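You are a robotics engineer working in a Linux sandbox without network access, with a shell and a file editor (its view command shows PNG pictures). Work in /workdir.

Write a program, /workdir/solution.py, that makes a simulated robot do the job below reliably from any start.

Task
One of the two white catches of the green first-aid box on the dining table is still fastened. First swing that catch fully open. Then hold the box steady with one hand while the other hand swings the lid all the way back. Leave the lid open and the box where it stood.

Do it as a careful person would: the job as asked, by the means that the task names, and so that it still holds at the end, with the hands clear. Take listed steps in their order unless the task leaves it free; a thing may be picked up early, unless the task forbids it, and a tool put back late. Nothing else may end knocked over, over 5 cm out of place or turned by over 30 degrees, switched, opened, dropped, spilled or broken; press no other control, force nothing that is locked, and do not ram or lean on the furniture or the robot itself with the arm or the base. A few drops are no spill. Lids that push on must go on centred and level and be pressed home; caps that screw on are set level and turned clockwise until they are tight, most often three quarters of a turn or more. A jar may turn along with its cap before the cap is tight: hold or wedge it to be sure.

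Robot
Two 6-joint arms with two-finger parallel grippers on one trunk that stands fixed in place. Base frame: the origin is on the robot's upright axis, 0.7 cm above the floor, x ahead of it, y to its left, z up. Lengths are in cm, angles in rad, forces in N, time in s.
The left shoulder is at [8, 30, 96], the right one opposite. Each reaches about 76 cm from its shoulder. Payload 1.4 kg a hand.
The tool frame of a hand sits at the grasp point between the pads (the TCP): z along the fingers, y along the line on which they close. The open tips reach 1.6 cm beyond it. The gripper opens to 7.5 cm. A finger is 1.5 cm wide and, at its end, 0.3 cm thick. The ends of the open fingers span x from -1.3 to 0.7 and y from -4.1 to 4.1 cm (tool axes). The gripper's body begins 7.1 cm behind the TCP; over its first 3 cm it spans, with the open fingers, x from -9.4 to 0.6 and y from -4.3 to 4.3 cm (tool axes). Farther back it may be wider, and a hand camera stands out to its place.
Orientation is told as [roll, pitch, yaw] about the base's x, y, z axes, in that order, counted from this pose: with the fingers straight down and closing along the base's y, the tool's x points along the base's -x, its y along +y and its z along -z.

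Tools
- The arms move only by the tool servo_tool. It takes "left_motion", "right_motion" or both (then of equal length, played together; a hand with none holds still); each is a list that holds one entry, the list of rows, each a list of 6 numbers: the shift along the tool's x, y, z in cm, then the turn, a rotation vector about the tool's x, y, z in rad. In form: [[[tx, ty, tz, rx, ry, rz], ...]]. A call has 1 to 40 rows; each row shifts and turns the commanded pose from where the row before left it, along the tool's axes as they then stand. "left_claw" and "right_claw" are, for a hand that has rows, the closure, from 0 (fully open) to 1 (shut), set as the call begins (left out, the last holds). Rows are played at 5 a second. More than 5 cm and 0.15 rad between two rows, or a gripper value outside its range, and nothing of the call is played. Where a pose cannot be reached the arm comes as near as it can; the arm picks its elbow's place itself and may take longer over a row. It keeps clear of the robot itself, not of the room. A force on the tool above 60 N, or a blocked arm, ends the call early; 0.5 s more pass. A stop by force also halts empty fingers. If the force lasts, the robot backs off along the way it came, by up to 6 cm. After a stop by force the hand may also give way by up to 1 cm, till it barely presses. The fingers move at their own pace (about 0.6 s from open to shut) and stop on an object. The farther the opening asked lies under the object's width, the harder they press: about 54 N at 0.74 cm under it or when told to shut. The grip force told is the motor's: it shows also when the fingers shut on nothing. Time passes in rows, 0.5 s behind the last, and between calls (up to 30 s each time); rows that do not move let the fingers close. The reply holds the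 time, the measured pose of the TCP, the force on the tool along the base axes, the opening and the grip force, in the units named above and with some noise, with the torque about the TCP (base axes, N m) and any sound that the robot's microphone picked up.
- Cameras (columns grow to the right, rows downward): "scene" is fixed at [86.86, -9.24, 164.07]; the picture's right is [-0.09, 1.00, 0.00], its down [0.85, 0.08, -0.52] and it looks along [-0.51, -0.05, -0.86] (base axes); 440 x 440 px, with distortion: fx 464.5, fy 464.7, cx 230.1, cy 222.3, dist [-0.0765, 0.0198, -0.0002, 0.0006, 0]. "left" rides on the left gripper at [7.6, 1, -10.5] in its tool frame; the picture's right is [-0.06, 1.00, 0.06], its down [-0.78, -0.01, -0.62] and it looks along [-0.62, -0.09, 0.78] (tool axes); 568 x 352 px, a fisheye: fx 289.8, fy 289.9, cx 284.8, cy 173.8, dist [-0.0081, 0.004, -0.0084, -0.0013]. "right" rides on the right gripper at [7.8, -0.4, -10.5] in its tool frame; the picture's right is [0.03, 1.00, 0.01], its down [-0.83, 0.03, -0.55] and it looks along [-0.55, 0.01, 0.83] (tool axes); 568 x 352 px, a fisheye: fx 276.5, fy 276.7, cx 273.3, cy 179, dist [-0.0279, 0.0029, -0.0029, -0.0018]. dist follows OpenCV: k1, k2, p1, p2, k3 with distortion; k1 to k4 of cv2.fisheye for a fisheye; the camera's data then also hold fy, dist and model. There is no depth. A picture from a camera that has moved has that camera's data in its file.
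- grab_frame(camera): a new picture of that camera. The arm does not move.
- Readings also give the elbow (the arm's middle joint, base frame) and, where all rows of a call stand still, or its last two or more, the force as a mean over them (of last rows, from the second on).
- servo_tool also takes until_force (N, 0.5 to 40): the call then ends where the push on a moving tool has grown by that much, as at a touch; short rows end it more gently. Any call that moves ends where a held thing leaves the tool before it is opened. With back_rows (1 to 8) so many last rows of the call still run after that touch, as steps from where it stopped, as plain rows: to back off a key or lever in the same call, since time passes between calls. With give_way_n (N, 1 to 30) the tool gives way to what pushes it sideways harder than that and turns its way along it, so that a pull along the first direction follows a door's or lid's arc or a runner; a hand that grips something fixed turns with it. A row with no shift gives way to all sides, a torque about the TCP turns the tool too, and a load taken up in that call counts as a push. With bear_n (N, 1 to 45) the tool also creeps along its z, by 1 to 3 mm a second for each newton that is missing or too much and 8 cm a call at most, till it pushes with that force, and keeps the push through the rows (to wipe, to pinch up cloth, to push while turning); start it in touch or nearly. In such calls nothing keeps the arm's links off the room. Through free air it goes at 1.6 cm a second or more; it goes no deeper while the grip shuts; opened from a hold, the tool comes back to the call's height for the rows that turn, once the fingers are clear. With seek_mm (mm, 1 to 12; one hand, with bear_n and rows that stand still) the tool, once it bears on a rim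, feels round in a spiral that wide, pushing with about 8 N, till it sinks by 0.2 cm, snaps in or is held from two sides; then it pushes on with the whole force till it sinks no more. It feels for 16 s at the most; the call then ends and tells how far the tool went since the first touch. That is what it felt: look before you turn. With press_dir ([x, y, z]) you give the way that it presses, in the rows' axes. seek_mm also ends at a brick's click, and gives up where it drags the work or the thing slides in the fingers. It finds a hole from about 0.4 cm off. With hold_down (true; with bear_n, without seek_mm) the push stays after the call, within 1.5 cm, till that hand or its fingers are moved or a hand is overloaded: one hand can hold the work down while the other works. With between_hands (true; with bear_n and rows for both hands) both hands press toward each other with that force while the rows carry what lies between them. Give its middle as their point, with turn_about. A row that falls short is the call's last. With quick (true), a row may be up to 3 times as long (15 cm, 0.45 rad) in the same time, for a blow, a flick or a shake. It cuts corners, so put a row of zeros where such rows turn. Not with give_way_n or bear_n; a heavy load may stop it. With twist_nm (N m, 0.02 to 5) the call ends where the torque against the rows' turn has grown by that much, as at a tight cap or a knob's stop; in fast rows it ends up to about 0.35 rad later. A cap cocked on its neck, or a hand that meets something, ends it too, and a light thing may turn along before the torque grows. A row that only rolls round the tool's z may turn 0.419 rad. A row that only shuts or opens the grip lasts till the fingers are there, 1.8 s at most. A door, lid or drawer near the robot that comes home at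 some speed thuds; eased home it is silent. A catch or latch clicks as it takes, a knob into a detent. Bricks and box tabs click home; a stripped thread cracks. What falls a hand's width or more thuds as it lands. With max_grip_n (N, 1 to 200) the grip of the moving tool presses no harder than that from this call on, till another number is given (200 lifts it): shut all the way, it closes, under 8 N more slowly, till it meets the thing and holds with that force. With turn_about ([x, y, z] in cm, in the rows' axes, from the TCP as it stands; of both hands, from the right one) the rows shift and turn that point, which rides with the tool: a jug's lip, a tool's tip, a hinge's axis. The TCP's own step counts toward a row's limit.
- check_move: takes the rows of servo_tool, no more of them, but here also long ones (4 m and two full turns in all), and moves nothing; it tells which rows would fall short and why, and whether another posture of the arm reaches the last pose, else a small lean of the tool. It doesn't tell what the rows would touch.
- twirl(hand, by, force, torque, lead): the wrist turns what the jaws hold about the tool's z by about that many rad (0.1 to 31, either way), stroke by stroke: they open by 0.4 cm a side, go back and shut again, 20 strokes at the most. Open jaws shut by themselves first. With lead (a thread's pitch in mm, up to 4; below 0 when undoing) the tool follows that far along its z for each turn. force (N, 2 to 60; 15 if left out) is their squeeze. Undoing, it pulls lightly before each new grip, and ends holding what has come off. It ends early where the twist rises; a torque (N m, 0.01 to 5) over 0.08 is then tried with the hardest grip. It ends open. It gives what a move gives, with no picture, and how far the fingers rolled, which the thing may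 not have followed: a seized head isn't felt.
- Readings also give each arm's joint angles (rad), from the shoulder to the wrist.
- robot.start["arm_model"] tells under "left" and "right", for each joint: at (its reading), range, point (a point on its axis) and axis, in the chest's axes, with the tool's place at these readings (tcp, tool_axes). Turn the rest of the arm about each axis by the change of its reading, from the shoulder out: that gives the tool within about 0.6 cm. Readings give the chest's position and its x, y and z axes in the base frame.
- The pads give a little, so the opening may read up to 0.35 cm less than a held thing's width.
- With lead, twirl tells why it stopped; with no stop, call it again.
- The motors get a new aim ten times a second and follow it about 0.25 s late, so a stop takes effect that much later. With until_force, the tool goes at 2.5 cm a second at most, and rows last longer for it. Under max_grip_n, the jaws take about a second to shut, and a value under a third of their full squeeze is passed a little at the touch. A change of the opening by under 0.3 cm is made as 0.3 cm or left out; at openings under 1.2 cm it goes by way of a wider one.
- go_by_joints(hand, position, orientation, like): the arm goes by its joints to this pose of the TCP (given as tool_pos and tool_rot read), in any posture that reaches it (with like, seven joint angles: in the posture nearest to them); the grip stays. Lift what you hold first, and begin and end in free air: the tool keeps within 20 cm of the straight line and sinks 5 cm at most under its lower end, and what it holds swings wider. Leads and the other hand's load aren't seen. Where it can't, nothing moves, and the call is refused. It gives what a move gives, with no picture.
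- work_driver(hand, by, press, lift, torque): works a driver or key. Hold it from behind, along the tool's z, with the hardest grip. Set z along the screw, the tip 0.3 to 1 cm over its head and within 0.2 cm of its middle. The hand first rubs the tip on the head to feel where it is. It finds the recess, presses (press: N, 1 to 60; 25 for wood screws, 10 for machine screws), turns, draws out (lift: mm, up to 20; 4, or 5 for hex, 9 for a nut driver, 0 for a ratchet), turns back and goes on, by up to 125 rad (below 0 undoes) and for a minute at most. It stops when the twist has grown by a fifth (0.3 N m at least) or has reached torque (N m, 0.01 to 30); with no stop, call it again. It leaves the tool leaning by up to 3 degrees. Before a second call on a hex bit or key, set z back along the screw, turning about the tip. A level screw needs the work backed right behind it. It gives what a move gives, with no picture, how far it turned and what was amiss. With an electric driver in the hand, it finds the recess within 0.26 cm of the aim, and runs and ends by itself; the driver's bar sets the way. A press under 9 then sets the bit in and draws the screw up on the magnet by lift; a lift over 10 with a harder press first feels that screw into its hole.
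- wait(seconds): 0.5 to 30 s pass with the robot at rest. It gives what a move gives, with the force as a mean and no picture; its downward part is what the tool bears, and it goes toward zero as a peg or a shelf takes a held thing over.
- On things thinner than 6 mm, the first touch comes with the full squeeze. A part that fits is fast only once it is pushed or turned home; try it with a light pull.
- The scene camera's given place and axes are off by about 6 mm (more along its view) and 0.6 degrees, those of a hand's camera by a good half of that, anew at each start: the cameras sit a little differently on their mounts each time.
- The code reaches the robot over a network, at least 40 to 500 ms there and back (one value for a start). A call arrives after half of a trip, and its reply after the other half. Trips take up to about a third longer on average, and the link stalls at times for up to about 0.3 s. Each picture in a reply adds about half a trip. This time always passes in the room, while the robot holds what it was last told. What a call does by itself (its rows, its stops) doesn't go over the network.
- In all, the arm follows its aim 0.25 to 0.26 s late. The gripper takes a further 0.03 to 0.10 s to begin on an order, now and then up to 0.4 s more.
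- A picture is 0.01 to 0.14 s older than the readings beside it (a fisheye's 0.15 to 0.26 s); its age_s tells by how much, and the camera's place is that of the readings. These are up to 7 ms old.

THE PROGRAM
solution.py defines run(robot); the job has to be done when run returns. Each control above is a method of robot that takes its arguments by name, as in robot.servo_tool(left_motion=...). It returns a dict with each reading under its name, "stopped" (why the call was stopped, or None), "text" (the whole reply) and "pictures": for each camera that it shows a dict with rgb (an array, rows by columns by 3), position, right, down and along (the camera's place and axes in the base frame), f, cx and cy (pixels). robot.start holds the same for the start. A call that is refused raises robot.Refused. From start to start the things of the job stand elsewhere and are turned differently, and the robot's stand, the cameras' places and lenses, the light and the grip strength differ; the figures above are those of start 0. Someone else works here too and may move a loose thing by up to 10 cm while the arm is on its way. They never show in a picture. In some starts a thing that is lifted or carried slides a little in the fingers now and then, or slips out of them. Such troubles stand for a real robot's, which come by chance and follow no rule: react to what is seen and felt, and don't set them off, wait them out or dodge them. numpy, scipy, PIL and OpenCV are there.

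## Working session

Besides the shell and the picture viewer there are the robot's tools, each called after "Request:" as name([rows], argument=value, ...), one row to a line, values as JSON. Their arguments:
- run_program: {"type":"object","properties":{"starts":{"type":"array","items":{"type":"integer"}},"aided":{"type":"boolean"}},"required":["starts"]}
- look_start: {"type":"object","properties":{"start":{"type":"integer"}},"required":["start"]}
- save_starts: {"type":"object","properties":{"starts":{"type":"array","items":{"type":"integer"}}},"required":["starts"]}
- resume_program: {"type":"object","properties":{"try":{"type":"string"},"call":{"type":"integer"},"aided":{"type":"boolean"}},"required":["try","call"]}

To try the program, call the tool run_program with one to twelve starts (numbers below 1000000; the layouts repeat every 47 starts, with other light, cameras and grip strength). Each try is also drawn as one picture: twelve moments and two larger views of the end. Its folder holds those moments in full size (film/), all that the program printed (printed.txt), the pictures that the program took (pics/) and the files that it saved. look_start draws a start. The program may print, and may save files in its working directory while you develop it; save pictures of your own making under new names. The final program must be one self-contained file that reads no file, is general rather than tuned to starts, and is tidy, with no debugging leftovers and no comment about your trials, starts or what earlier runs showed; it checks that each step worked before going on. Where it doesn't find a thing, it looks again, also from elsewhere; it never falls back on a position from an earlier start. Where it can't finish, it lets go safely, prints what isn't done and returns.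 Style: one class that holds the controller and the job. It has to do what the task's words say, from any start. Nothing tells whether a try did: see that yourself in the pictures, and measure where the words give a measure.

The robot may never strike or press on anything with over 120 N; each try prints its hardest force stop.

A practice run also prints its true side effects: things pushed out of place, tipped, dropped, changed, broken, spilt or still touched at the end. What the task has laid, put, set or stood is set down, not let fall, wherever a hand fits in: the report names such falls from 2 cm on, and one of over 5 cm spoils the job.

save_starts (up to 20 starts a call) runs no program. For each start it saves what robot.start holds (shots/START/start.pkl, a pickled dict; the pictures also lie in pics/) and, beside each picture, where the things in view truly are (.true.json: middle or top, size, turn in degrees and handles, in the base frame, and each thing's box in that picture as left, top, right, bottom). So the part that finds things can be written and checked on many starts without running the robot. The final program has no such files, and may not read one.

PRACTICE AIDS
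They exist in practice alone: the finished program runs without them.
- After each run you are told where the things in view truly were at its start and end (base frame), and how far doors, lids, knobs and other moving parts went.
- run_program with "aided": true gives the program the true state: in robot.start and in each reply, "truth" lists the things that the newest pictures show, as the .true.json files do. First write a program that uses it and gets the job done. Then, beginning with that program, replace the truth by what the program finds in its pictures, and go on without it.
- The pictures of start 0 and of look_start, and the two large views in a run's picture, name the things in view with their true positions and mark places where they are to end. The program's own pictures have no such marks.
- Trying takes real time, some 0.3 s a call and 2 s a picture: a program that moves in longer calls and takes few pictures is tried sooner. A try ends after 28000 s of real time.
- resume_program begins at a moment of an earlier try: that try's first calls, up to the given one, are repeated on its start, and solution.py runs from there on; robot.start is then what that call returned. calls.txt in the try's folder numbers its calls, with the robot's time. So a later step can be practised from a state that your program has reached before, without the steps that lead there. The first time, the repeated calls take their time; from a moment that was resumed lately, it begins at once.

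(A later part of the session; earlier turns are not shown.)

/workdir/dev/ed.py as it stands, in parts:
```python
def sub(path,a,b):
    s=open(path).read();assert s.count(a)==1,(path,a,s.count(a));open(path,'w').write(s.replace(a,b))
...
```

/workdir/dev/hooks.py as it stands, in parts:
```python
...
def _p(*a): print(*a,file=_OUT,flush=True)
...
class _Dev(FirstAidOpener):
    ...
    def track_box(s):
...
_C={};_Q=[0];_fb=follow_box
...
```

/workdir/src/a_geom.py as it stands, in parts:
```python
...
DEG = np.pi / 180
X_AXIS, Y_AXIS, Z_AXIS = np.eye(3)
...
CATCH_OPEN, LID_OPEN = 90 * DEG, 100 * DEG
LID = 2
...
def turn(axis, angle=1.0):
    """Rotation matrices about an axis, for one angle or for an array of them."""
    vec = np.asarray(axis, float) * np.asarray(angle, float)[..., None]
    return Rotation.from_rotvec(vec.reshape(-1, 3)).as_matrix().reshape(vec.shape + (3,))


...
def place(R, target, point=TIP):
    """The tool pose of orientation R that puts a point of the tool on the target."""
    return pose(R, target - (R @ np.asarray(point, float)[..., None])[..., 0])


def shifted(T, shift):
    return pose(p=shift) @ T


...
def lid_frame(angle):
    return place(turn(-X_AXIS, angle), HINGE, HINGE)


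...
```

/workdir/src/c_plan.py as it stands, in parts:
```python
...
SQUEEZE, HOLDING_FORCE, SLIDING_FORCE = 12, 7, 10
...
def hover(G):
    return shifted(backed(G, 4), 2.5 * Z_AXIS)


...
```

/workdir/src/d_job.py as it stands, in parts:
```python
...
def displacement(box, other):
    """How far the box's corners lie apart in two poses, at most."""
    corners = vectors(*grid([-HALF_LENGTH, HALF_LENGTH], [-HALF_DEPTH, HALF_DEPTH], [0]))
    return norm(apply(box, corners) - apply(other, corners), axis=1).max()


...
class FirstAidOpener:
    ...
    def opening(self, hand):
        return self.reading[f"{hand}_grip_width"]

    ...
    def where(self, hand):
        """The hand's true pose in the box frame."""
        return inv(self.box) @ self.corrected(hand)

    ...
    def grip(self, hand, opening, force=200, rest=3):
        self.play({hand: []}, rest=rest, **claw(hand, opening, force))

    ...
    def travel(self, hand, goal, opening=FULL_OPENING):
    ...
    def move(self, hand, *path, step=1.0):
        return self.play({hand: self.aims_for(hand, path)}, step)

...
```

```bash
cd /workdir && sed -n 1,420p src/d_job.py
```

```text
# ---------------------------------------------------------------- the job

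def motion_rows(start, path, step):
    """servo_tool rows that lead from a pose through the poses of a path."""
    rows = []
    for goal in path:
        spin, shift = rotvec(start[:3, :3].T @ goal[:3, :3]), goal[:3, 3] - start[:3, 3]
        share = np.linspace(0, 1, 2 + int(max(norm(shift) / step, norm(spin) / 0.14)))
        poses = pose(start[:3, :3] @ turn(spin, share), start[:3, 3] + share[:, None] * shift)
        steps = inv(poses[:-1]) @ poses[1:]
        rows += np.c_[steps[:, :3, 3], rotvec(steps[:, :3, :3])].tolist()
        start = goal
    return rows


def displacement(box, other):
    """How far the box's corners lie apart in two poses, at most."""
    corners = vectors(*grid([-HALF_LENGTH, HALF_LENGTH], [-HALF_DEPTH, HALF_DEPTH], [0]))
    return norm(apply(box, corners) - apply(other, corners), axis=1).max()


def claw(hand, opening, force=200):
    """The options of servo_tool that set a hand's opening and its hardest squeeze."""
    return {f"{hand}_claw": float(np.clip(1 - opening / FULL_OPENING, 0, 1)), "max_grip_n": force}


def require(condition, trouble):
    if not condition:
        raise RuntimeError(trouble)


class FirstAidOpener:
    """Drives the two soft arms by their cameras, and does the job with them."""

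    def __init__(self, robot):
        self.robot = robot
        self.troubles = (RuntimeError, robot.Refused)
        self.reading = robot.start
        self.aim = {hand: self.measured(hand) for hand in HANDS}
        self.rest_pose = {hand: shifted(self.aim[hand], [-5, 9 * SIDE[hand], 7]) for hand in HANDS}
        self.mount = {}
        for hand in HANDS:
            picture = robot.start["pictures"][hand]
            self.mount[hand] = camera_mount(picture, inv(self.aim[hand]) @ camera_pose(picture))
        # Where a hand truly is, against its readings: a shift (base frame) and a turn (tool frame).
        self.error = {hand: (np.zeros(3), np.eye(3)) for hand in HANDS}
        self.at_box = []
        self.tab_grips, self.braces = {}, {}
        self.box = self.origin = None
        self.state = np.zeros(3)

    # ---- readings

    def measured(self, hand):
        R = Rotation.from_euler("xyz", self.reading[f"{hand}_tool_rot"]).as_matrix() @ np.diag([-1.0, 1, -1])
        return pose(R, self.reading[f"{hand}_tool_pos"])

    def opening(self, hand):
        return self.reading[f"{hand}_grip_width"]

    def holds(self, hand):
        return self.opening(hand) > 0.25 and abs(self.reading[f"{hand}_gripper_force"]) > 3

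    def balls(self, hand):
        T = self.measured(hand)
        return arm_balls(hand, T, inverse_kinematics(hand, T)[0])

    def corrected(self, hand):
        shift, twist = self.error[hand]
        return shifted(self.measured(hand) @ pose(twist), shift)

    def where(self, hand):
        """The hand's true pose in the box frame."""
        return inv(self.box) @ self.corrected(hand)

    def as_read(self, hand, G):
        """What the readings tell when the hand truly is at G of the box frame."""
        shift, twist = self.error[hand]
        return within_reach(hand, shifted(self.box @ G, -shift) @ pose(twist.T))

    def miss(self, hand, G):
        return apply(self.where(hand), TIP) - apply(G, TIP)

    # ---- motion

    def play(self, paths, step=1.0, rest=1, **options):
        """Lead the aims of one or both hands along their paths (base frame); False if a grip gave on the way."""
        rows = {hand: motion_rows(self.aim[hand], path, step) for hand, path in paths.items()}
        count = max(map(len, rows.values())) + rest
        rows = {hand: own + [[0.0] * 6] * (count - len(own)) for hand, own in rows.items()}
        for first in range(0, count, 40):
            chunk = {hand: own[first:first + 40] for hand, own in rows.items()}
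            self.reading = self.robot.servo_tool(**{f"{hand}_motion": [own] for hand, own in chunk.items()}, **options)
            stop = self.reading["stopped"]
            if stop:
                self.aim = {hand: self.measured(hand) for hand in HANDS}
                require("left the tool" in stop, stop)
                return False
            for hand, own in chunk.items():
                for row in own:
                    self.aim[hand] = self.aim[hand] @ pose(turn(row[3:]), row[:3])
                if f"{hand} hand out of reach" in self.reading["text"]:
                    self.aim[hand] = self.measured(hand)
        return True

    def grip(self, hand, opening, force=200, rest=3):
        self.play({hand: []}, rest=rest, **claw(hand, opening, force))

    def squeeze(self, hand):
        """Shut the fingers gently, and let what they hold settle between them."""
        self.grip(hand, 0, SQUEEZE)
        self.play({hand: []}, rest=3)

    def lead(self, hand):
        """The arm's joint angles, and how far their aims are ahead of them."""
        q, aim = inverse_kinematics(hand, np.array([self.measured(hand), self.aim[hand]]))[0]
        return q, aim - q

    def travel(self, hand, goal, opening=FULL_OPENING):
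        other, = set(HANDS) - {hand}
        if (np.abs(self.lead(hand)[1]) > 2 * FREE_LEAD).any():
            self.aim[hand] = self.measured(hand)
        box = pose(p=HANDY_PLACE - LID_TOP * Z_AXIS) if self.box is None else self.box
        box = shifted(box, -self.error[hand][0])
        path = plan_travel(hand, box, self.state[LID], self.aim[hand], goal, self.balls(other))
        require(path is not None, f"there is no free way for the {hand} arm")
        self.play({hand: path}, step=3, rest=3, **claw(hand, opening))
        require(norm(apply(self.measured(hand), TIP) - apply(goal, TIP)) < 4, f"the {hand} arm stops on its way")

    def aims_for(self, hand, path, most_lead=FREE_LEAD):
        """Aims for a path (box frame), with the lead that each joint needs against friction and sag."""
        q, lead = self.lead(hand)
        lead, aims = np.clip(lead, -most_lead, most_lead), []
        bounds = np.minimum(lead, -JOINT_FRICTION), np.maximum(lead, JOINT_FRICTION)
        for goal in inverse_kinematics(hand, self.as_read(hand, np.array(path)))[0]:
            lead = np.clip(lead + 4 * (goal - q), *bounds)
            aims.append(np.clip(goal + lead, JOINT_LOW + 0.01, JOINT_HIGH - 0.01))
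            q = goal
        return forward_kinematics(hand, aims)[0]

    def move(self, hand, *path, step=1.0):
        return self.play({hand: self.aims_for(hand, path)}, step)

    def settle(self, hand, G, tolerance=0.12, nudges=6):
        """Move to a pose, then nudge the joints that shift the fingertips best till they are there."""
        self.move(hand, G)
        for _ in range(nudges):
            miss = self.box[:3, :3] @ self.miss(hand, G)
            if norm(miss) < tolerance:
                break
            q, lead = self.lead(hand)
            levers = tip_levers(hand, q)
            lead -= 1.5 * levers @ np.linalg.solve(levers.T @ levers + 9 * np.eye(3), miss)
            self.play({hand: [forward_kinematics(hand, q + np.clip(lead, -2 * FREE_LEAD, 2 * FREE_LEAD))[0]]}, step=0.5)

    def approach(self, hand, G, tolerance):
        """Bring the fingertips to a pose, and check by the hand's camera that they got there."""
        for _ in range(3):
            self.settle(hand, G, tolerance * 0.6)
            self.locate(hand)
            if norm(self.miss(hand, G)) < tolerance:
                return
        require(norm(self.miss(hand, G)) < 2.5 * tolerance, f"the {hand} hand does not get to its place")

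    def arrive(self, hand, G, opening=FULL_OPENING, catch=None):
        """Travel to a pose over the box, and check that the box is still there."""
        self.at_box.append(hand)
        self.travel(hand, self.as_read(hand, G), opening)
        expected = self.box
        self.track_box()
        if displacement(self.box, expected) > 2:
            self.box = expected
            raise RuntimeError("the box has been moved")
        self.locate(hand, catch, HAND_DOUBT)

    def press(self, hand, force, at=None, **options):
        """Aim beyond the hand's place so that the joints' springs exert a force (box frame); False if they cannot."""
        q = inverse_kinematics(hand, self.measured(hand) if at is None else at)[0]
        strain = joint_torques(hand, q, self.box[:3, :3] @ force) / JOINT_STIFFNESS
        goal = q + strain / max(1, np.abs(strain).max() / MOST_STRAIN)
        steps = np.linspace(inverse_kinematics(hand, self.aim[hand])[0], goal, 5)[1:]
        self.play({hand: forward_kinematics(hand, steps)[0]}, step=1.5, **options)
        return np.abs(strain).max() < MOST_STRAIN

    def withdraw(self, hand):
        """Let go, draw the fingers clear and take the hand to its resting place."""
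        grip, lid = self.tab_grips.pop(hand, None), self.state[LID]
        if self.holds(hand):
            unloading, wider = ([], 2.4) if grip else ([self.measured(hand)], 1.6)
            self.play({hand: unloading}, step=4, rest=3, **claw(hand, self.opening(hand) + wider))
        shifts = [3 * self.braces.pop(hand, np.zeros(3))]
        if grip:
            unhook = vectors(0, [0, 0, 0, 0, -3], np.sin(-lid) * np.array([0.3, 0.7, 1.2, 2, 2]))
            shifts = (unhook if grip.slide else [[0, -1.8, 0]]) @ lid_frame(lid)[:3, :3].T
        way = shifted(self.where(hand), shifts)
        self.move(hand, *way, *[backed(way[-1], distance) for distance in (1, 2, 3)], hover(way[-1]))
        self.travel(hand, self.rest_pose[hand], self.opening(hand))
        self.at_box = [other for other in self.at_box if other != hand]

    def let_go(self):
        """Take the hands away after a trouble; a lid that is still carried is laid down first."""
        for hand in 2 * self.at_box[::-1]:
            with contextlib.suppress(*self.troubles):
                if self.carries_lid(hand) and self.state[LID] < 90 * DEG:
                    self.carry_lid(hand, -3 * DEG, 4 * DEG)
            with contextlib.suppress(*self.troubles):
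                if hand in self.at_box:
                    self.withdraw(hand)

    # ---- looking

    def view(self, camera):
        """A new picture, with its colour maps, the pixels that the robot hides, and how well its pose is known."""
        picture = self.robot.grab_frame(camera=camera)["pictures"][camera]
        own_hand = (self.mount[camera], self.opening(camera)) if camera in HANDS else None
        into = inv(self.corrected(camera) @ self.mount[camera] if own_hand else camera_pose(picture))
        arms = []
        for hand in set(HANDS) - {camera}:
            tool = into @ self.corrected(hand)
            fingers = finger_sections(self.opening(hand), np.array([1, -0.5, -2.5])).mean(2).reshape(-1, 3)
            arms += [(apply(tool @ inv(self.measured(hand)), self.balls(hand)), ARM_RADII),
                     (apply(tool, fingers), [0.3, 0.8, 1.5] * 2)]
        return dict(picture, maps=colour_maps(picture), hidden=hidden_pixels(picture, own_hand, arms),
                    slack=2.5 if own_hand else 1.2, doubt=HAND_DOUBT if own_hand else SCENE_DOUBT)

    def locate(self, hand, catch=None, doubt=NEAR_DOUBT):
        """Find the hand against the box by its camera, and with that the angle of a catch."""
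        view = dict(self.view(hand), doubt=doubt)
        C, state = find_hand_camera(view, self.where(hand), self.mount[hand], self.state)
        if catch is not None:
            angles, evidence = scan_catch(view, C, state, catch)
            state[catch] = angles[evidence.argmax()]
            C, state = fit(view, C, state, [catch], 8)
        true, read = self.box @ C @ inv(self.mount[hand]), self.measured(hand)
        shift, twist = true[:3, 3] - read[:3, 3], read[:3, :3].T @ true[:3, :3]
        require(match(view, C, state) > 0.5 and norm(shift) < 7 and norm(rotvec(twist)) < 16 * DEG,
                f"the {hand} camera does not see the box where it should be")
        self.error[hand], self.state = (shift, twist), np.clip(state, 0, [CATCH_OPEN, CATCH_OPEN, LID_OPEN])

    def track_box(self):
        """Follow the box and its lid by the scene camera; False if it does not see them well."""
        quality, box, state = follow_box(self.view("scene"), self.box, self.state)
        if quality > 0.7:
            self.box, self.state[LID] = box, np.clip(state[LID], 0, LID_OPEN)
        return quality > 0.7

    def views(self):
        """Views of the table, one after the other: as things stand, with the arms aside, from each hand."""
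        yield self.view("scene")
        for hand in HANDS:
            self.travel(hand, self.rest_pose[hand])
        yield self.view("scene")
        for hand in HANDS:
            self.travel(hand, lookout(hand))
            view = self.view(hand)
            self.travel(hand, self.rest_pose[hand])
            yield view

    def find_box(self):
        """The box's pose and state, from the first view that shows them well."""
        for view in self.views():
            best = (0,) if self.box is None else follow_box(view, self.box, self.state)
            if best[0] < 0.85:
                best = max(best, find_shut_box(view), key=lambda found: found[0])
            if best[0] > 0.7:
                return best[1:]
        raise RuntimeError("the first-aid box is not to be seen")

    def survey(self):
        """See how the box stands. Where someone has put the shut box elsewhere, that is its place from now on."""
        box, state = self.find_box()
        if self.box is None:
            self.origin = box
            self.state[:LID] = state[:LID] if state[:LID].min() == 0 else 0
        elif displacement(box, self.box) > 4.5:
            self.error = {hand: (np.zeros(3), np.eye(3)) for hand in HANDS}
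            if state[LID] < 10 * DEG:
                self.origin = box
        self.box, self.state[LID] = box, np.clip(state[LID], 0, LID_OPEN)

    # ---- sliding the box

    def draw_nearer(self):
        """Slide the shut box, under the fingertips, into easier reach."""
        plan, origin = plan_press(self.box, 0, 0), self.origin
        require(plan and self.state[LID] < 10 * DEG and displacement(self.box, origin) < 5, "the box is out of reach")
        hand, G = plan
        self.arrive(hand, hover(G))
        self.grip(hand, 0)
        self.approach(hand, shifted(G, 0.4 * Z_AXIS), 0.5)
        self.press(hand, -5 * Z_AXIS)
        start, way = self.measured(hand), unit((HANDY_PLACE - self.box[:3, 3]) * [1, 1, 0])
        for distance in range(9):
            if (apply(self.measured(hand), TIP) - apply(start, TIP)) @ way < 3:
                self.press(hand, -SLIDING_FORCE * Z_AXIS, shifted(start, distance * way))
        for force in (5, 0):
            self.press(hand, -force * Z_AXIS)
        self.withdraw(hand)
        self.survey()
        self.origin = origin

    def put_back(self, hand):
        """Slide the open box, by the wall that the hand holds, back to where it stood."""
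        for _ in range(3):
            if not (self.holds(hand) and self.track_box()) or displacement(self.box, self.origin) < 1.5:
                return
            self.play({hand: [self.origin @ inv(self.box) @ self.aim[hand]]}, step=0.3)
            self.box = self.origin

    # ---- the catch

    def pry_catch(self, hand, G, catch, force):
        """Pin the box down with one fingertip on its lid, and let the other finger push the catch off it.

        False if the arm cannot press with that force here.
        """
        self.grip(hand, 0)
        self.approach(hand, shifted(G, [0, 0.7, 1.2]), 0.4)
        self.approach(hand, shifted(G, [0, 0.25, 0.35]), 0.2)
        self.settle(hand, shifted(G, [0, 0.03, 0.05]), nudges=2)
        strong = all([self.press(hand, push) for push in (-5 * Z_AXIS, 0.6 * force, force)])
        self.grip(hand, 2.2)
        for push in (0.4 * force * Z_AXIS, 0 * force):
            self.press(hand, push)
        self.move(hand, shifted(self.where(hand), 1.5 * Z_AXIS), hover(G))
        self.grip(hand, FULL_OPENING)
        self.locate(hand, catch)
        return strong

    def lower_catch(self, hand, G, catch):
        """Lead the shut fingertips down between the lid and the loose catch, which swings it to its stop."""
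        arc = plan_stroke(hand, self.box, G, catch)
        self.grip(hand, 0)
        self.move(hand, hover(arc[0]))
        self.approach(hand, shifted(arc[0], 0.6 * Z_AXIS), 0.3)
        self.settle(hand, arc[0], 0.2, nudges=3)
        self.move(hand, *arc[1:-1], step=0.5)
        self.settle(hand, arc[-1], 0.25, nudges=1)
        self.move(hand, shifted(arc[-1], [0, 0.4, 4]), hover(arc[0]))
        self.grip(hand, FULL_OPENING)
        self.locate(hand, catch)

    def open_catch(self, catch):
        """Pry a catch loose and swing it down; False if the arm lacks the reach or the strength for it here."""
        plan = plan_press(self.box, CATCH_U[catch], CAP_BACK)
        if not plan:
            return False
        hand, G = plan
        self.arrive(hand, hover(G), catch=catch)
        for force in PRY_FORCES:
            if self.catch_is_loose(catch) or not self.pry_catch(hand, G, catch, force):
                break
        for stroke in range(3):
            if self.catch_is_loose(catch) and not (stroke and self.catch_is_open(catch)):
                self.lower_catch(hand, G, catch)
        self.withdraw(hand)
        return self.catch_is_loose(catch)

    # ---- the lid

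    def take_tab(self, hand, grip):
        """Set the lower finger under the tab, or pinch it."""
        G = tab_pose(grip, self.state[LID])
        outward = lid_frame(self.state[LID])[:3, :3] @ ([0, -2.3, 0] if grip.slide else [0, -1.3, 0.3])
        self.arrive(hand, hover(shifted(G, outward)), grip.opening)
        for _ in range(2):
            self.approach(hand, shifted(G, outward), 0.4)
            self.approach(hand, G, 0.25 if grip.slide else 0.2)
            if not grip.slide:
                self.squeeze(hand)
            if grip.slide or self.holds(hand):
                self.tab_grips[hand] = grip
                return
            self.move(hand, shifted(self.where(hand), 1.4 * outward))
            self.grip(hand, grip.opening)
            self.track_box()
            self.locate(hand)
        raise RuntimeError("the fingers do not get the lid's tab")

    def brace_box(self, hand, hold):
        self.arrive(hand, hover(hold.brace))
        self.grip(hand, 0)
        self.approach(hand, shifted(hold.brace, 0.8 * hold.normal), 0.4)
        self.move(hand, shifted(hold.brace, -0.4 * hold.normal), step=0.3)
        self.braces[hand] = hold.normal

    def pinch_wall(self, hand, hold):
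        outside = shifted(backed(hold.rim, 2), 0.3 * hold.normal + 0.3 * Z_AXIS)
        for _ in range(2):
            self.move(hand, outside)
            self.grip(hand, hold.opening, rest=2)
            self.approach(hand, outside, 0.45)
            self.approach(hand, hold.rim, 0.35)
            self.press(hand, -HOLDING_FORCE * Z_AXIS, **claw(hand, 0, SQUEEZE))
            self.squeeze(hand)
            if self.holds(hand):
                return
        raise RuntimeError("the fingers do not get the box's wall")

    def press_wall(self, hand, hold):
        over = shifted(hold.rim, 1.2 * Z_AXIS)
        self.approach(hand, shifted(over, 2 * hold.normal), 0.4)
        self.settle(hand, over, 0.25, nudges=3)
        require(norm(self.miss(hand, over)) < 0.6, "the fingers do not get over the box's wall")
        self.move(hand, shifted(hold.rim, -0.2 * Z_AXIS), step=0.5)
        self.press(hand, -HOLDING_FORCE * Z_AXIS)
        require(norm(self.miss(hand, hold.rim)) < 1.4, "the fingers do not come to rest on the box's wall")

    def hand_angle(self, hand):
        """The lid's angle, to judge by the hand at its tab."""
        grip = self.tab_grips[hand]
        return arc_angle(apply(self.where(hand), grip.pad)) - arc_angle(tab_spot(grip, self.state[LID]))

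    def carries_lid(self, hand):
        grip = self.tab_grips.get(hand)
        return grip and (self.hand_angle(hand) < self.state[LID] + 16 * DEG if grip.slide else self.holds(hand))

    def watch_tab(self, hand):
        """See where the lid has got to, and where the hand is against it."""
        grip = self.tab_grips[hand]
```

```bash
cd /workdir && sed -n 418,510p src/d_job.py; cat dev/hooks.py; cat build.sh; cat dev/ed.py
```

```text
    def watch_tab(self, hand):
        """See where the lid has got to, and where the hand is against it."""
        grip = self.tab_grips[hand]
        if self.track_box() and self.holds(hand):
            gap = apply(tab_pose(grip, self.state[LID]), grip.pad) - apply(self.where(hand), grip.pad)
            self.error[hand] = self.error[hand][0] + self.box[:3, :3] @ gap, self.error[hand][1]
        else:
            with contextlib.suppress(RuntimeError):
                self.locate(hand)

    def carry_lid(self, hand, end, slack):
        """Lead the tab along its arc, in stages with a look after each, till the lid is near the end angle."""
        grip, anchor = self.tab_grips[hand], self.box
        for _ in range(9):
            way, start = np.clip(end - self.state[LID], -22 * DEG, 22 * DEG), self.hand_angle(hand)
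            if abs(way) < slack:
                return
            steps = np.linspace(0, way, 3 + int(abs(way) / (0.7 * DEG)))[1:]
            arc = [inv(self.box) @ anchor @ tab_pose(grip, start + step) for step in steps]
            paths = {hand: self.aims_for(hand, arc, FREE_LEAD if grip.slide else LOADED_LEAD)}
            for holder, normal in self.braces.items():
                creep = BRACE_CREEP * np.outer(np.abs(steps), self.box[:3, :3] @ -normal)
                paths[holder] = shifted(self.aim[holder], creep)
            self.play(paths, step=2)
            self.state[LID] = np.clip(self.state[LID] + self.hand_angle(hand) - start, 0, LID_OPEN)
            self.watch_tab(hand)
            require(self.carries_lid(hand) or self.lid_is_open(), "the lid has slipped off the fingers")
        raise RuntimeError("the lid does not follow the hand")

    def open_lid(self):
        """Swing the lid back while the other hand holds the box; False if the arms lack the reach for it here."""
        plan = plan_lid(self.box)
        if not plan:
            return False
        swinger, grip, holder, hold = plan
        self.take_tab(swinger, grip)
        self.brace_box(holder, hold)
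        self.track_box()
        self.locate(swinger)
        if hold.crack < LID_OPEN:
            self.carry_lid(swinger, max(hold.crack + 5 * DEG, self.state[LID]), 6 * DEG)
            del self.braces[holder]
            (self.pinch_wall if hold.opening else self.press_wall)(holder, hold)
        self.carry_lid(swinger, LID_OPEN + 2 * DEG, 3.5 * DEG)
        self.withdraw(swinger)
        self.put_back(holder)
        self.withdraw(holder)
        return True

    # ---- the whole

    def catch_is_loose(self, catch):
        return self.state[catch] > 10 * DEG

    def catch_is_open(self, catch):
        return self.state[catch] > CATCH_OPEN - 6 * DEG

    def lid_is_open(self):
        return self.state[LID] > LID_OPEN - 4 * DEG

    def take_step(self):
        """Look at the box and do what comes next; False if nothing is left to do."""
        self.survey()
        if self.lid_is_open():
            return False
        catch = self.state[:LID].argmin()
        if not (self.open_lid() if self.catch_is_open(catch) else self.open_catch(catch)):
            self.draw_nearer()
        return True

    def do_job(self):
        for _ in range(9):
            try:
                if not self.take_step():
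                    break
            except self.troubles as trouble:
                print(f"Letting go to look again: {trouble}.")
                self.let_go()
        checks = {"the catch is not fully open": all(map(self.catch_is_open, range(LID))),
                  "the lid is not all the way back": self.lid_is_open(),
                  "the box is not where it stood": self.box is None or displacement(self.box, self.origin) < 3,
                  "a hand is not clear of the box": not self.at_box}
        undone = [fault for fault, fine in checks.items() if not fine]
        print("Not done: " + "; ".join(undone) + "." if undone else "Done: the catch and the lid are open.")


def run(robot):
    FirstAidOpener(robot).do_job()


# ======== dev hooks
import pickle,traceback
np.set_printoptions(precision=2,suppress=True,linewidth=220)
_LOG=[];_MOV=[];_SEEN=set();_CTX=[];_OUT=open('log.txt','w')
def _p(*a): print(*a,file=_OUT,flush=True)
CREEP=False
class _Proxy:
    def __init__(s,r):
        s.r=r;s.start=r.start;s.Refused=r.Refused;s.T={};s.n=0;s.B0=None;s.note(r.start);s.job=None;s.maxd=0
    def note(s,r):
        for t in r.get('truth') or []: s.T[t['name']]=t
        if s.B0 is None and 'first-aid box lid' in s.T: s.B0=s.B();s.y0=s.T['first-aid box']['yaw']
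    def B(s):
        b=s.T['first-aid box'];a=-unit(s.T['first-aid box lid']['axis']);return pose(turn(Z_AXIS,np.arctan2(a[1],a[0])),b['centre'][:2]+[b['foot_top_z'][0]])
    def st(s):
        if s.B0 is None: return ''
        b=s.T['first-aid box'];d=apply(inv(s.B0),b['centre'])-[0,0,3.5];s.maxd=max(s.maxd,norm(d))
        return 'ang %s box %s %d %d'%([s.T.get('first-aid box '+k,{}).get('now') for k in('left catch','right catch','lid')],d.round(1),(b['yaw']-s.y0+90)%180-90,b['tilt'])
    def servo_tool(s,**k):
        r=s.r.servo_tool(**k);s.n+=1;s.note(r);return r
    def grab_frame(s,**k):
        r=s.r.grab_frame(**k);s.n+=1;s.note(r);return r
    def __getattr__(s,k):
        s.n+=1;return getattr(s.r,k)
class _Dev(FirstAidOpener):
    def play(s,paths,*a,**k):
        try: return super().play(paths,*a,**k)
        finally:
            r=s.reading;ex=[l for l in r.get('text','').split('\n') if not l.startswith(('left_','right_','chest','clock','stops so far')) and 'joints allow' not in l]
            for h in paths:
                dq=inverse_kinematics(h,s.aim[h])[0]-inverse_kinematics(h,s.measured(h))[0]
                _p('  %3d %5.1f'%(s.robot.n,r['clock']),h[0],s.dbg(h),'dq',(1e3*dq).astype(int),'F',np.round(r[h+'_wrist_force']).astype(int),'w',r[h+'_grip_width'],'%dN'%r[h+'_gripper_force'],s.robot.st(),*ex)
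                _MOV.append(dict(n=s.robot.n,h=h,q=inverse_kinematics(h,s.measured(h))[0],dq=dq,jq=r[h+'_joint angles'],holds=s.holds(h),ctx=list(_CTX)))
            e=' '.join(ex).strip()
            if e and e!='heard: click' and e[:25] not in _SEEN: _SEEN.add(e[:25]);print(s.robot.n,e[:130])
    def dbg(s,h):
        if s.box is None: return ''
        g=s.tab_grips.get(h)
        if not g: return apply(s.where(h),TIP)
        a=s.hand_angle(h);return 'a %.1f off %s'%(a/DEG,(apply(lid_frame(-a)@s.where(h),g.pad)-tab_spot(g,a))[:2])
    def view(s,c):
        s.lastview=v=super().view(c);_LOG.append(dict(cam=c,view={k:x for k,x in v.items() if k!='maps'},T=dict(s.robot.T),read={k:x for k,x in s.reading.items() if k!='pictures'},box=s.box,state0=s.state.copy(),n=s.robot.n))
        if c in HANDS and s.box is not None: _LOG[-1].update(guess=s.where(c)@s.mount[c],mount=s.mount[c])
        return v
    def locate(s,h,*a,**k):
        t0=apply(s.where(h),TIP);super().locate(h,*a,**k);v=s.lastview;C=s.where(h)@s.mount[h];_LOG[-1].update(C=C,state=s.state.copy())
        _p('      LOC',len(_LOG)-1,h[0],'%.2f'%match(v,C,s.state),len(agreement(v,C,s.state)[0]),s.dbg(h),'jump',apply(s.where(h),TIP)-t0,'err',s.error[h][0].round(1),(rotvec(s.error[h][1])/DEG).round(1),(s.state/DEG).round(1))
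    def track_box(s):
        ok=super().track_box();v=s.lastview;D=inv(s.origin)@s.box
        _p('      TRK',len(_LOG)-1,ok,'%.2f'%_Q[0],D[:2,3],'%.1f'%(rotvec(D[:3,:3])[2]/DEG),'lid %.1f'%(s.state[LID]/DEG))
        if not ok: print('trk-',end=' ')
        for h,g in s.tab_grips.items():
            if not CREEP: break
            try:
                v=s.view(h);C,st=fit(v,s.where(h)@s.mount[h],s.state,[LID],30);_LOG[-1].update(C=C,state=st)
                G=C@inv(s.mount[h]);N=tab_pose(g,st[LID]);L=inv(lid_frame(st[LID]))
                _p('      CREEP',len(_LOG)-1,'%.2f'%match(v,C,st),'pad-spot',apply(L@G,g.pad)-g.spot,'turn',(rotvec((L@G@inv(L@N))[:3,:3])/DEG).round(),'lid %.1f'%(st[LID]/DEG))
            except Exception as e: _p('CREEP',repr(e))
        return ok
_C={};_Q=[0];_fb=follow_box
def follow_box(*a):
    r=_fb(*a);_Q[0]=r[0];return r
def _wrap(n):
    f=getattr(FirstAidOpener,n)
    def g(s,*a,**k):
        _C[n]=_C.get(n,0)+1
        if n not in('press','settle','travel'): _p(n,*[x for x in a if isinstance(x,(str,int,float))])
        _CTX.append(n)
        try: r=f(s,*a,**k)
        except Exception as e: _p('!!',n,e);raise
        finally: _CTX.pop()
        if n=='survey': D=inv(s.origin)@s.box;_p('   SURVEY',D[:2,3],'%.1f'%(rotvec(D[:3,:3])[2]/DEG),(s.state/DEG).round(1),s.robot.st())
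        if 0 and n in('pry_catch','take_tab','pinch_wall'): print(n,s.robot.n,s.robot.st(),'w',s.reading['left_grip_width'],s.reading['right_grip_width'])
        return r
    setattr(_Dev,n,g)
for _n in 'pry_catch take_tab brace_box pinch_wall carry_lid open_lid survey draw_nearer lower_catch withdraw let_go put_back press_wall press settle travel turn_box'.split():
    if hasattr(FirstAidOpener,_n): _wrap(_n)
_pp,_pl=plan_press,plan_lid
def plan_press(*a,**k):
    r=_pp(*a,**k)
    if r: _p('PLAN pry',r[0],'z',r[1][:3,2],'y',r[1][:3,1],'x',r[1][:3,0])
    return r
def plan_lid(*a,**k):
    r=_pl(*a,**k)
    if r: _p('PLAN lid',r[0],'slide %.1f'%r[1].slide,'spot',r[1].spot,'z',r[1].R[:,2],'x',r[1].R[:,0],'spin',r[1].spin/DEG,'tip',apply(tab_pose(r[1],0),TIP),'hold',apply(r[3].rim,TIP),'z',r[3].rim[:3,2],'crack %.0f'%(r[3].crack/DEG))
    return r
def run(robot):
    r=_Proxy(robot)
    try: _Dev(r).do_job()
    except Exception as e: _p(traceback.format_exc());print('EXC',repr(e))
    print('END',r.st(),'maxd %.1f'%r.maxd,{k:v for k,v in _C.items() if k in('pry_catch','lower_catch','take_tab','draw_nearer') and (v>1 or k[0]=='d')})
    pickle.dump(_LOG,open('log.pkl','wb'));pickle.dump(_MOV,open('mov.pkl','wb'))
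#!/bin/sh
cd /workdir; cat src/[a-d]_*.py > solution.py
[ "$1" = dev ] && cat dev/hooks.py >> solution.py
python3 -m py_compile solution.py && wc -l solution.py
def sub(path,a,b):
    s=open(path).read();assert s.count(a)==1,(path,a,s.count(a));open(path,'w').write(s.replace(a,b))
def between(path,a,b,new):
    s=open(path).read();i=s.index(a);j=s.index(b,i) if b else len(s);open(path,'w').write(s[:i]+new+s[j:])
A,V,P,J,H=['/workdir/'+f for f in ('src/a_geom.py','src/b_vision.py','src/c_plan.py','src/d_job.py','dev/hooks.py')]
```

```bash
cd /workdir && cp -r src src_bak034 && cat > /tmp/e.py <<'E'
exec(open('/workdir/dev/ed.py').read())
sub(J,'''hover(way[-1]))
        self.travel(hand, self.rest_pose[hand], self.opening(hand))''','''hover(way[-1]))
        if lid < 10 * DEG:
            self.track_box()
        self.travel(hand, self.rest_pose[hand], self.opening(hand))''')
sub(J,"elif displacement(box, self.box) > 4.5:","elif displacement(box, self.box) > 2.5:")
sub(H,"_pp,_pl=plan_press,plan_lid","""FAULT=''
_sv=_Dev.survey;_cl=_Dev.carry_lid
def _survey(s):
    _sv(s);n=_C['survey']
    if 'm' in FAULT and n in(1,3):
        rg=np.random.default_rng(int(abs(s.box[0,3])*1000)+n);a=rg.uniform(0,6.28);d=rg.uniform(3,10)
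        M=place(turn(Z_AXIS,rg.uniform(-.25,.25)),s.box[:3,3]+[d*np.cos(a),d*np.sin(a),0],s.box[:3,3])
        if (M@s.box)[0,3]>57: M=shifted(M,[-2*d*np.cos(a),0,0])
        s.box=M@s.box;s.origin=M@s.origin;print('FAKE %.1f'%d);_p('FAKE',d,a)
def _carry(s,h,end,slack):
    if end>LID_OPEN and not _C.get('f'):
        _C['f']=1
        if 'e' in FAULT: return _cl(s,h,89*DEG,slack)
        if 's' in FAULT:
            _cl(s,h,s.state[LID]+12*DEG,5*DEG)
            if s.tab_grips[h].slide: s.move(h,shifted(s.where(h),lid_frame(s.state[LID])[:3,:3]@[0,-3,0]))
            else: s.grip(h,6);s.grip(h,0,SQUEEZE)
    return _cl(s,h,end,slack)
_Dev.survey=_survey;_Dev.carry_lid=_carry
_pp,_pl=plan_press,plan_lid""")
E
python3 /tmp/e.py && sed -i "s/^FAULT=.*/FAULT='me'/" dev/hooks.py && ./build.sh dev
```

```text
1408 solution.py
```

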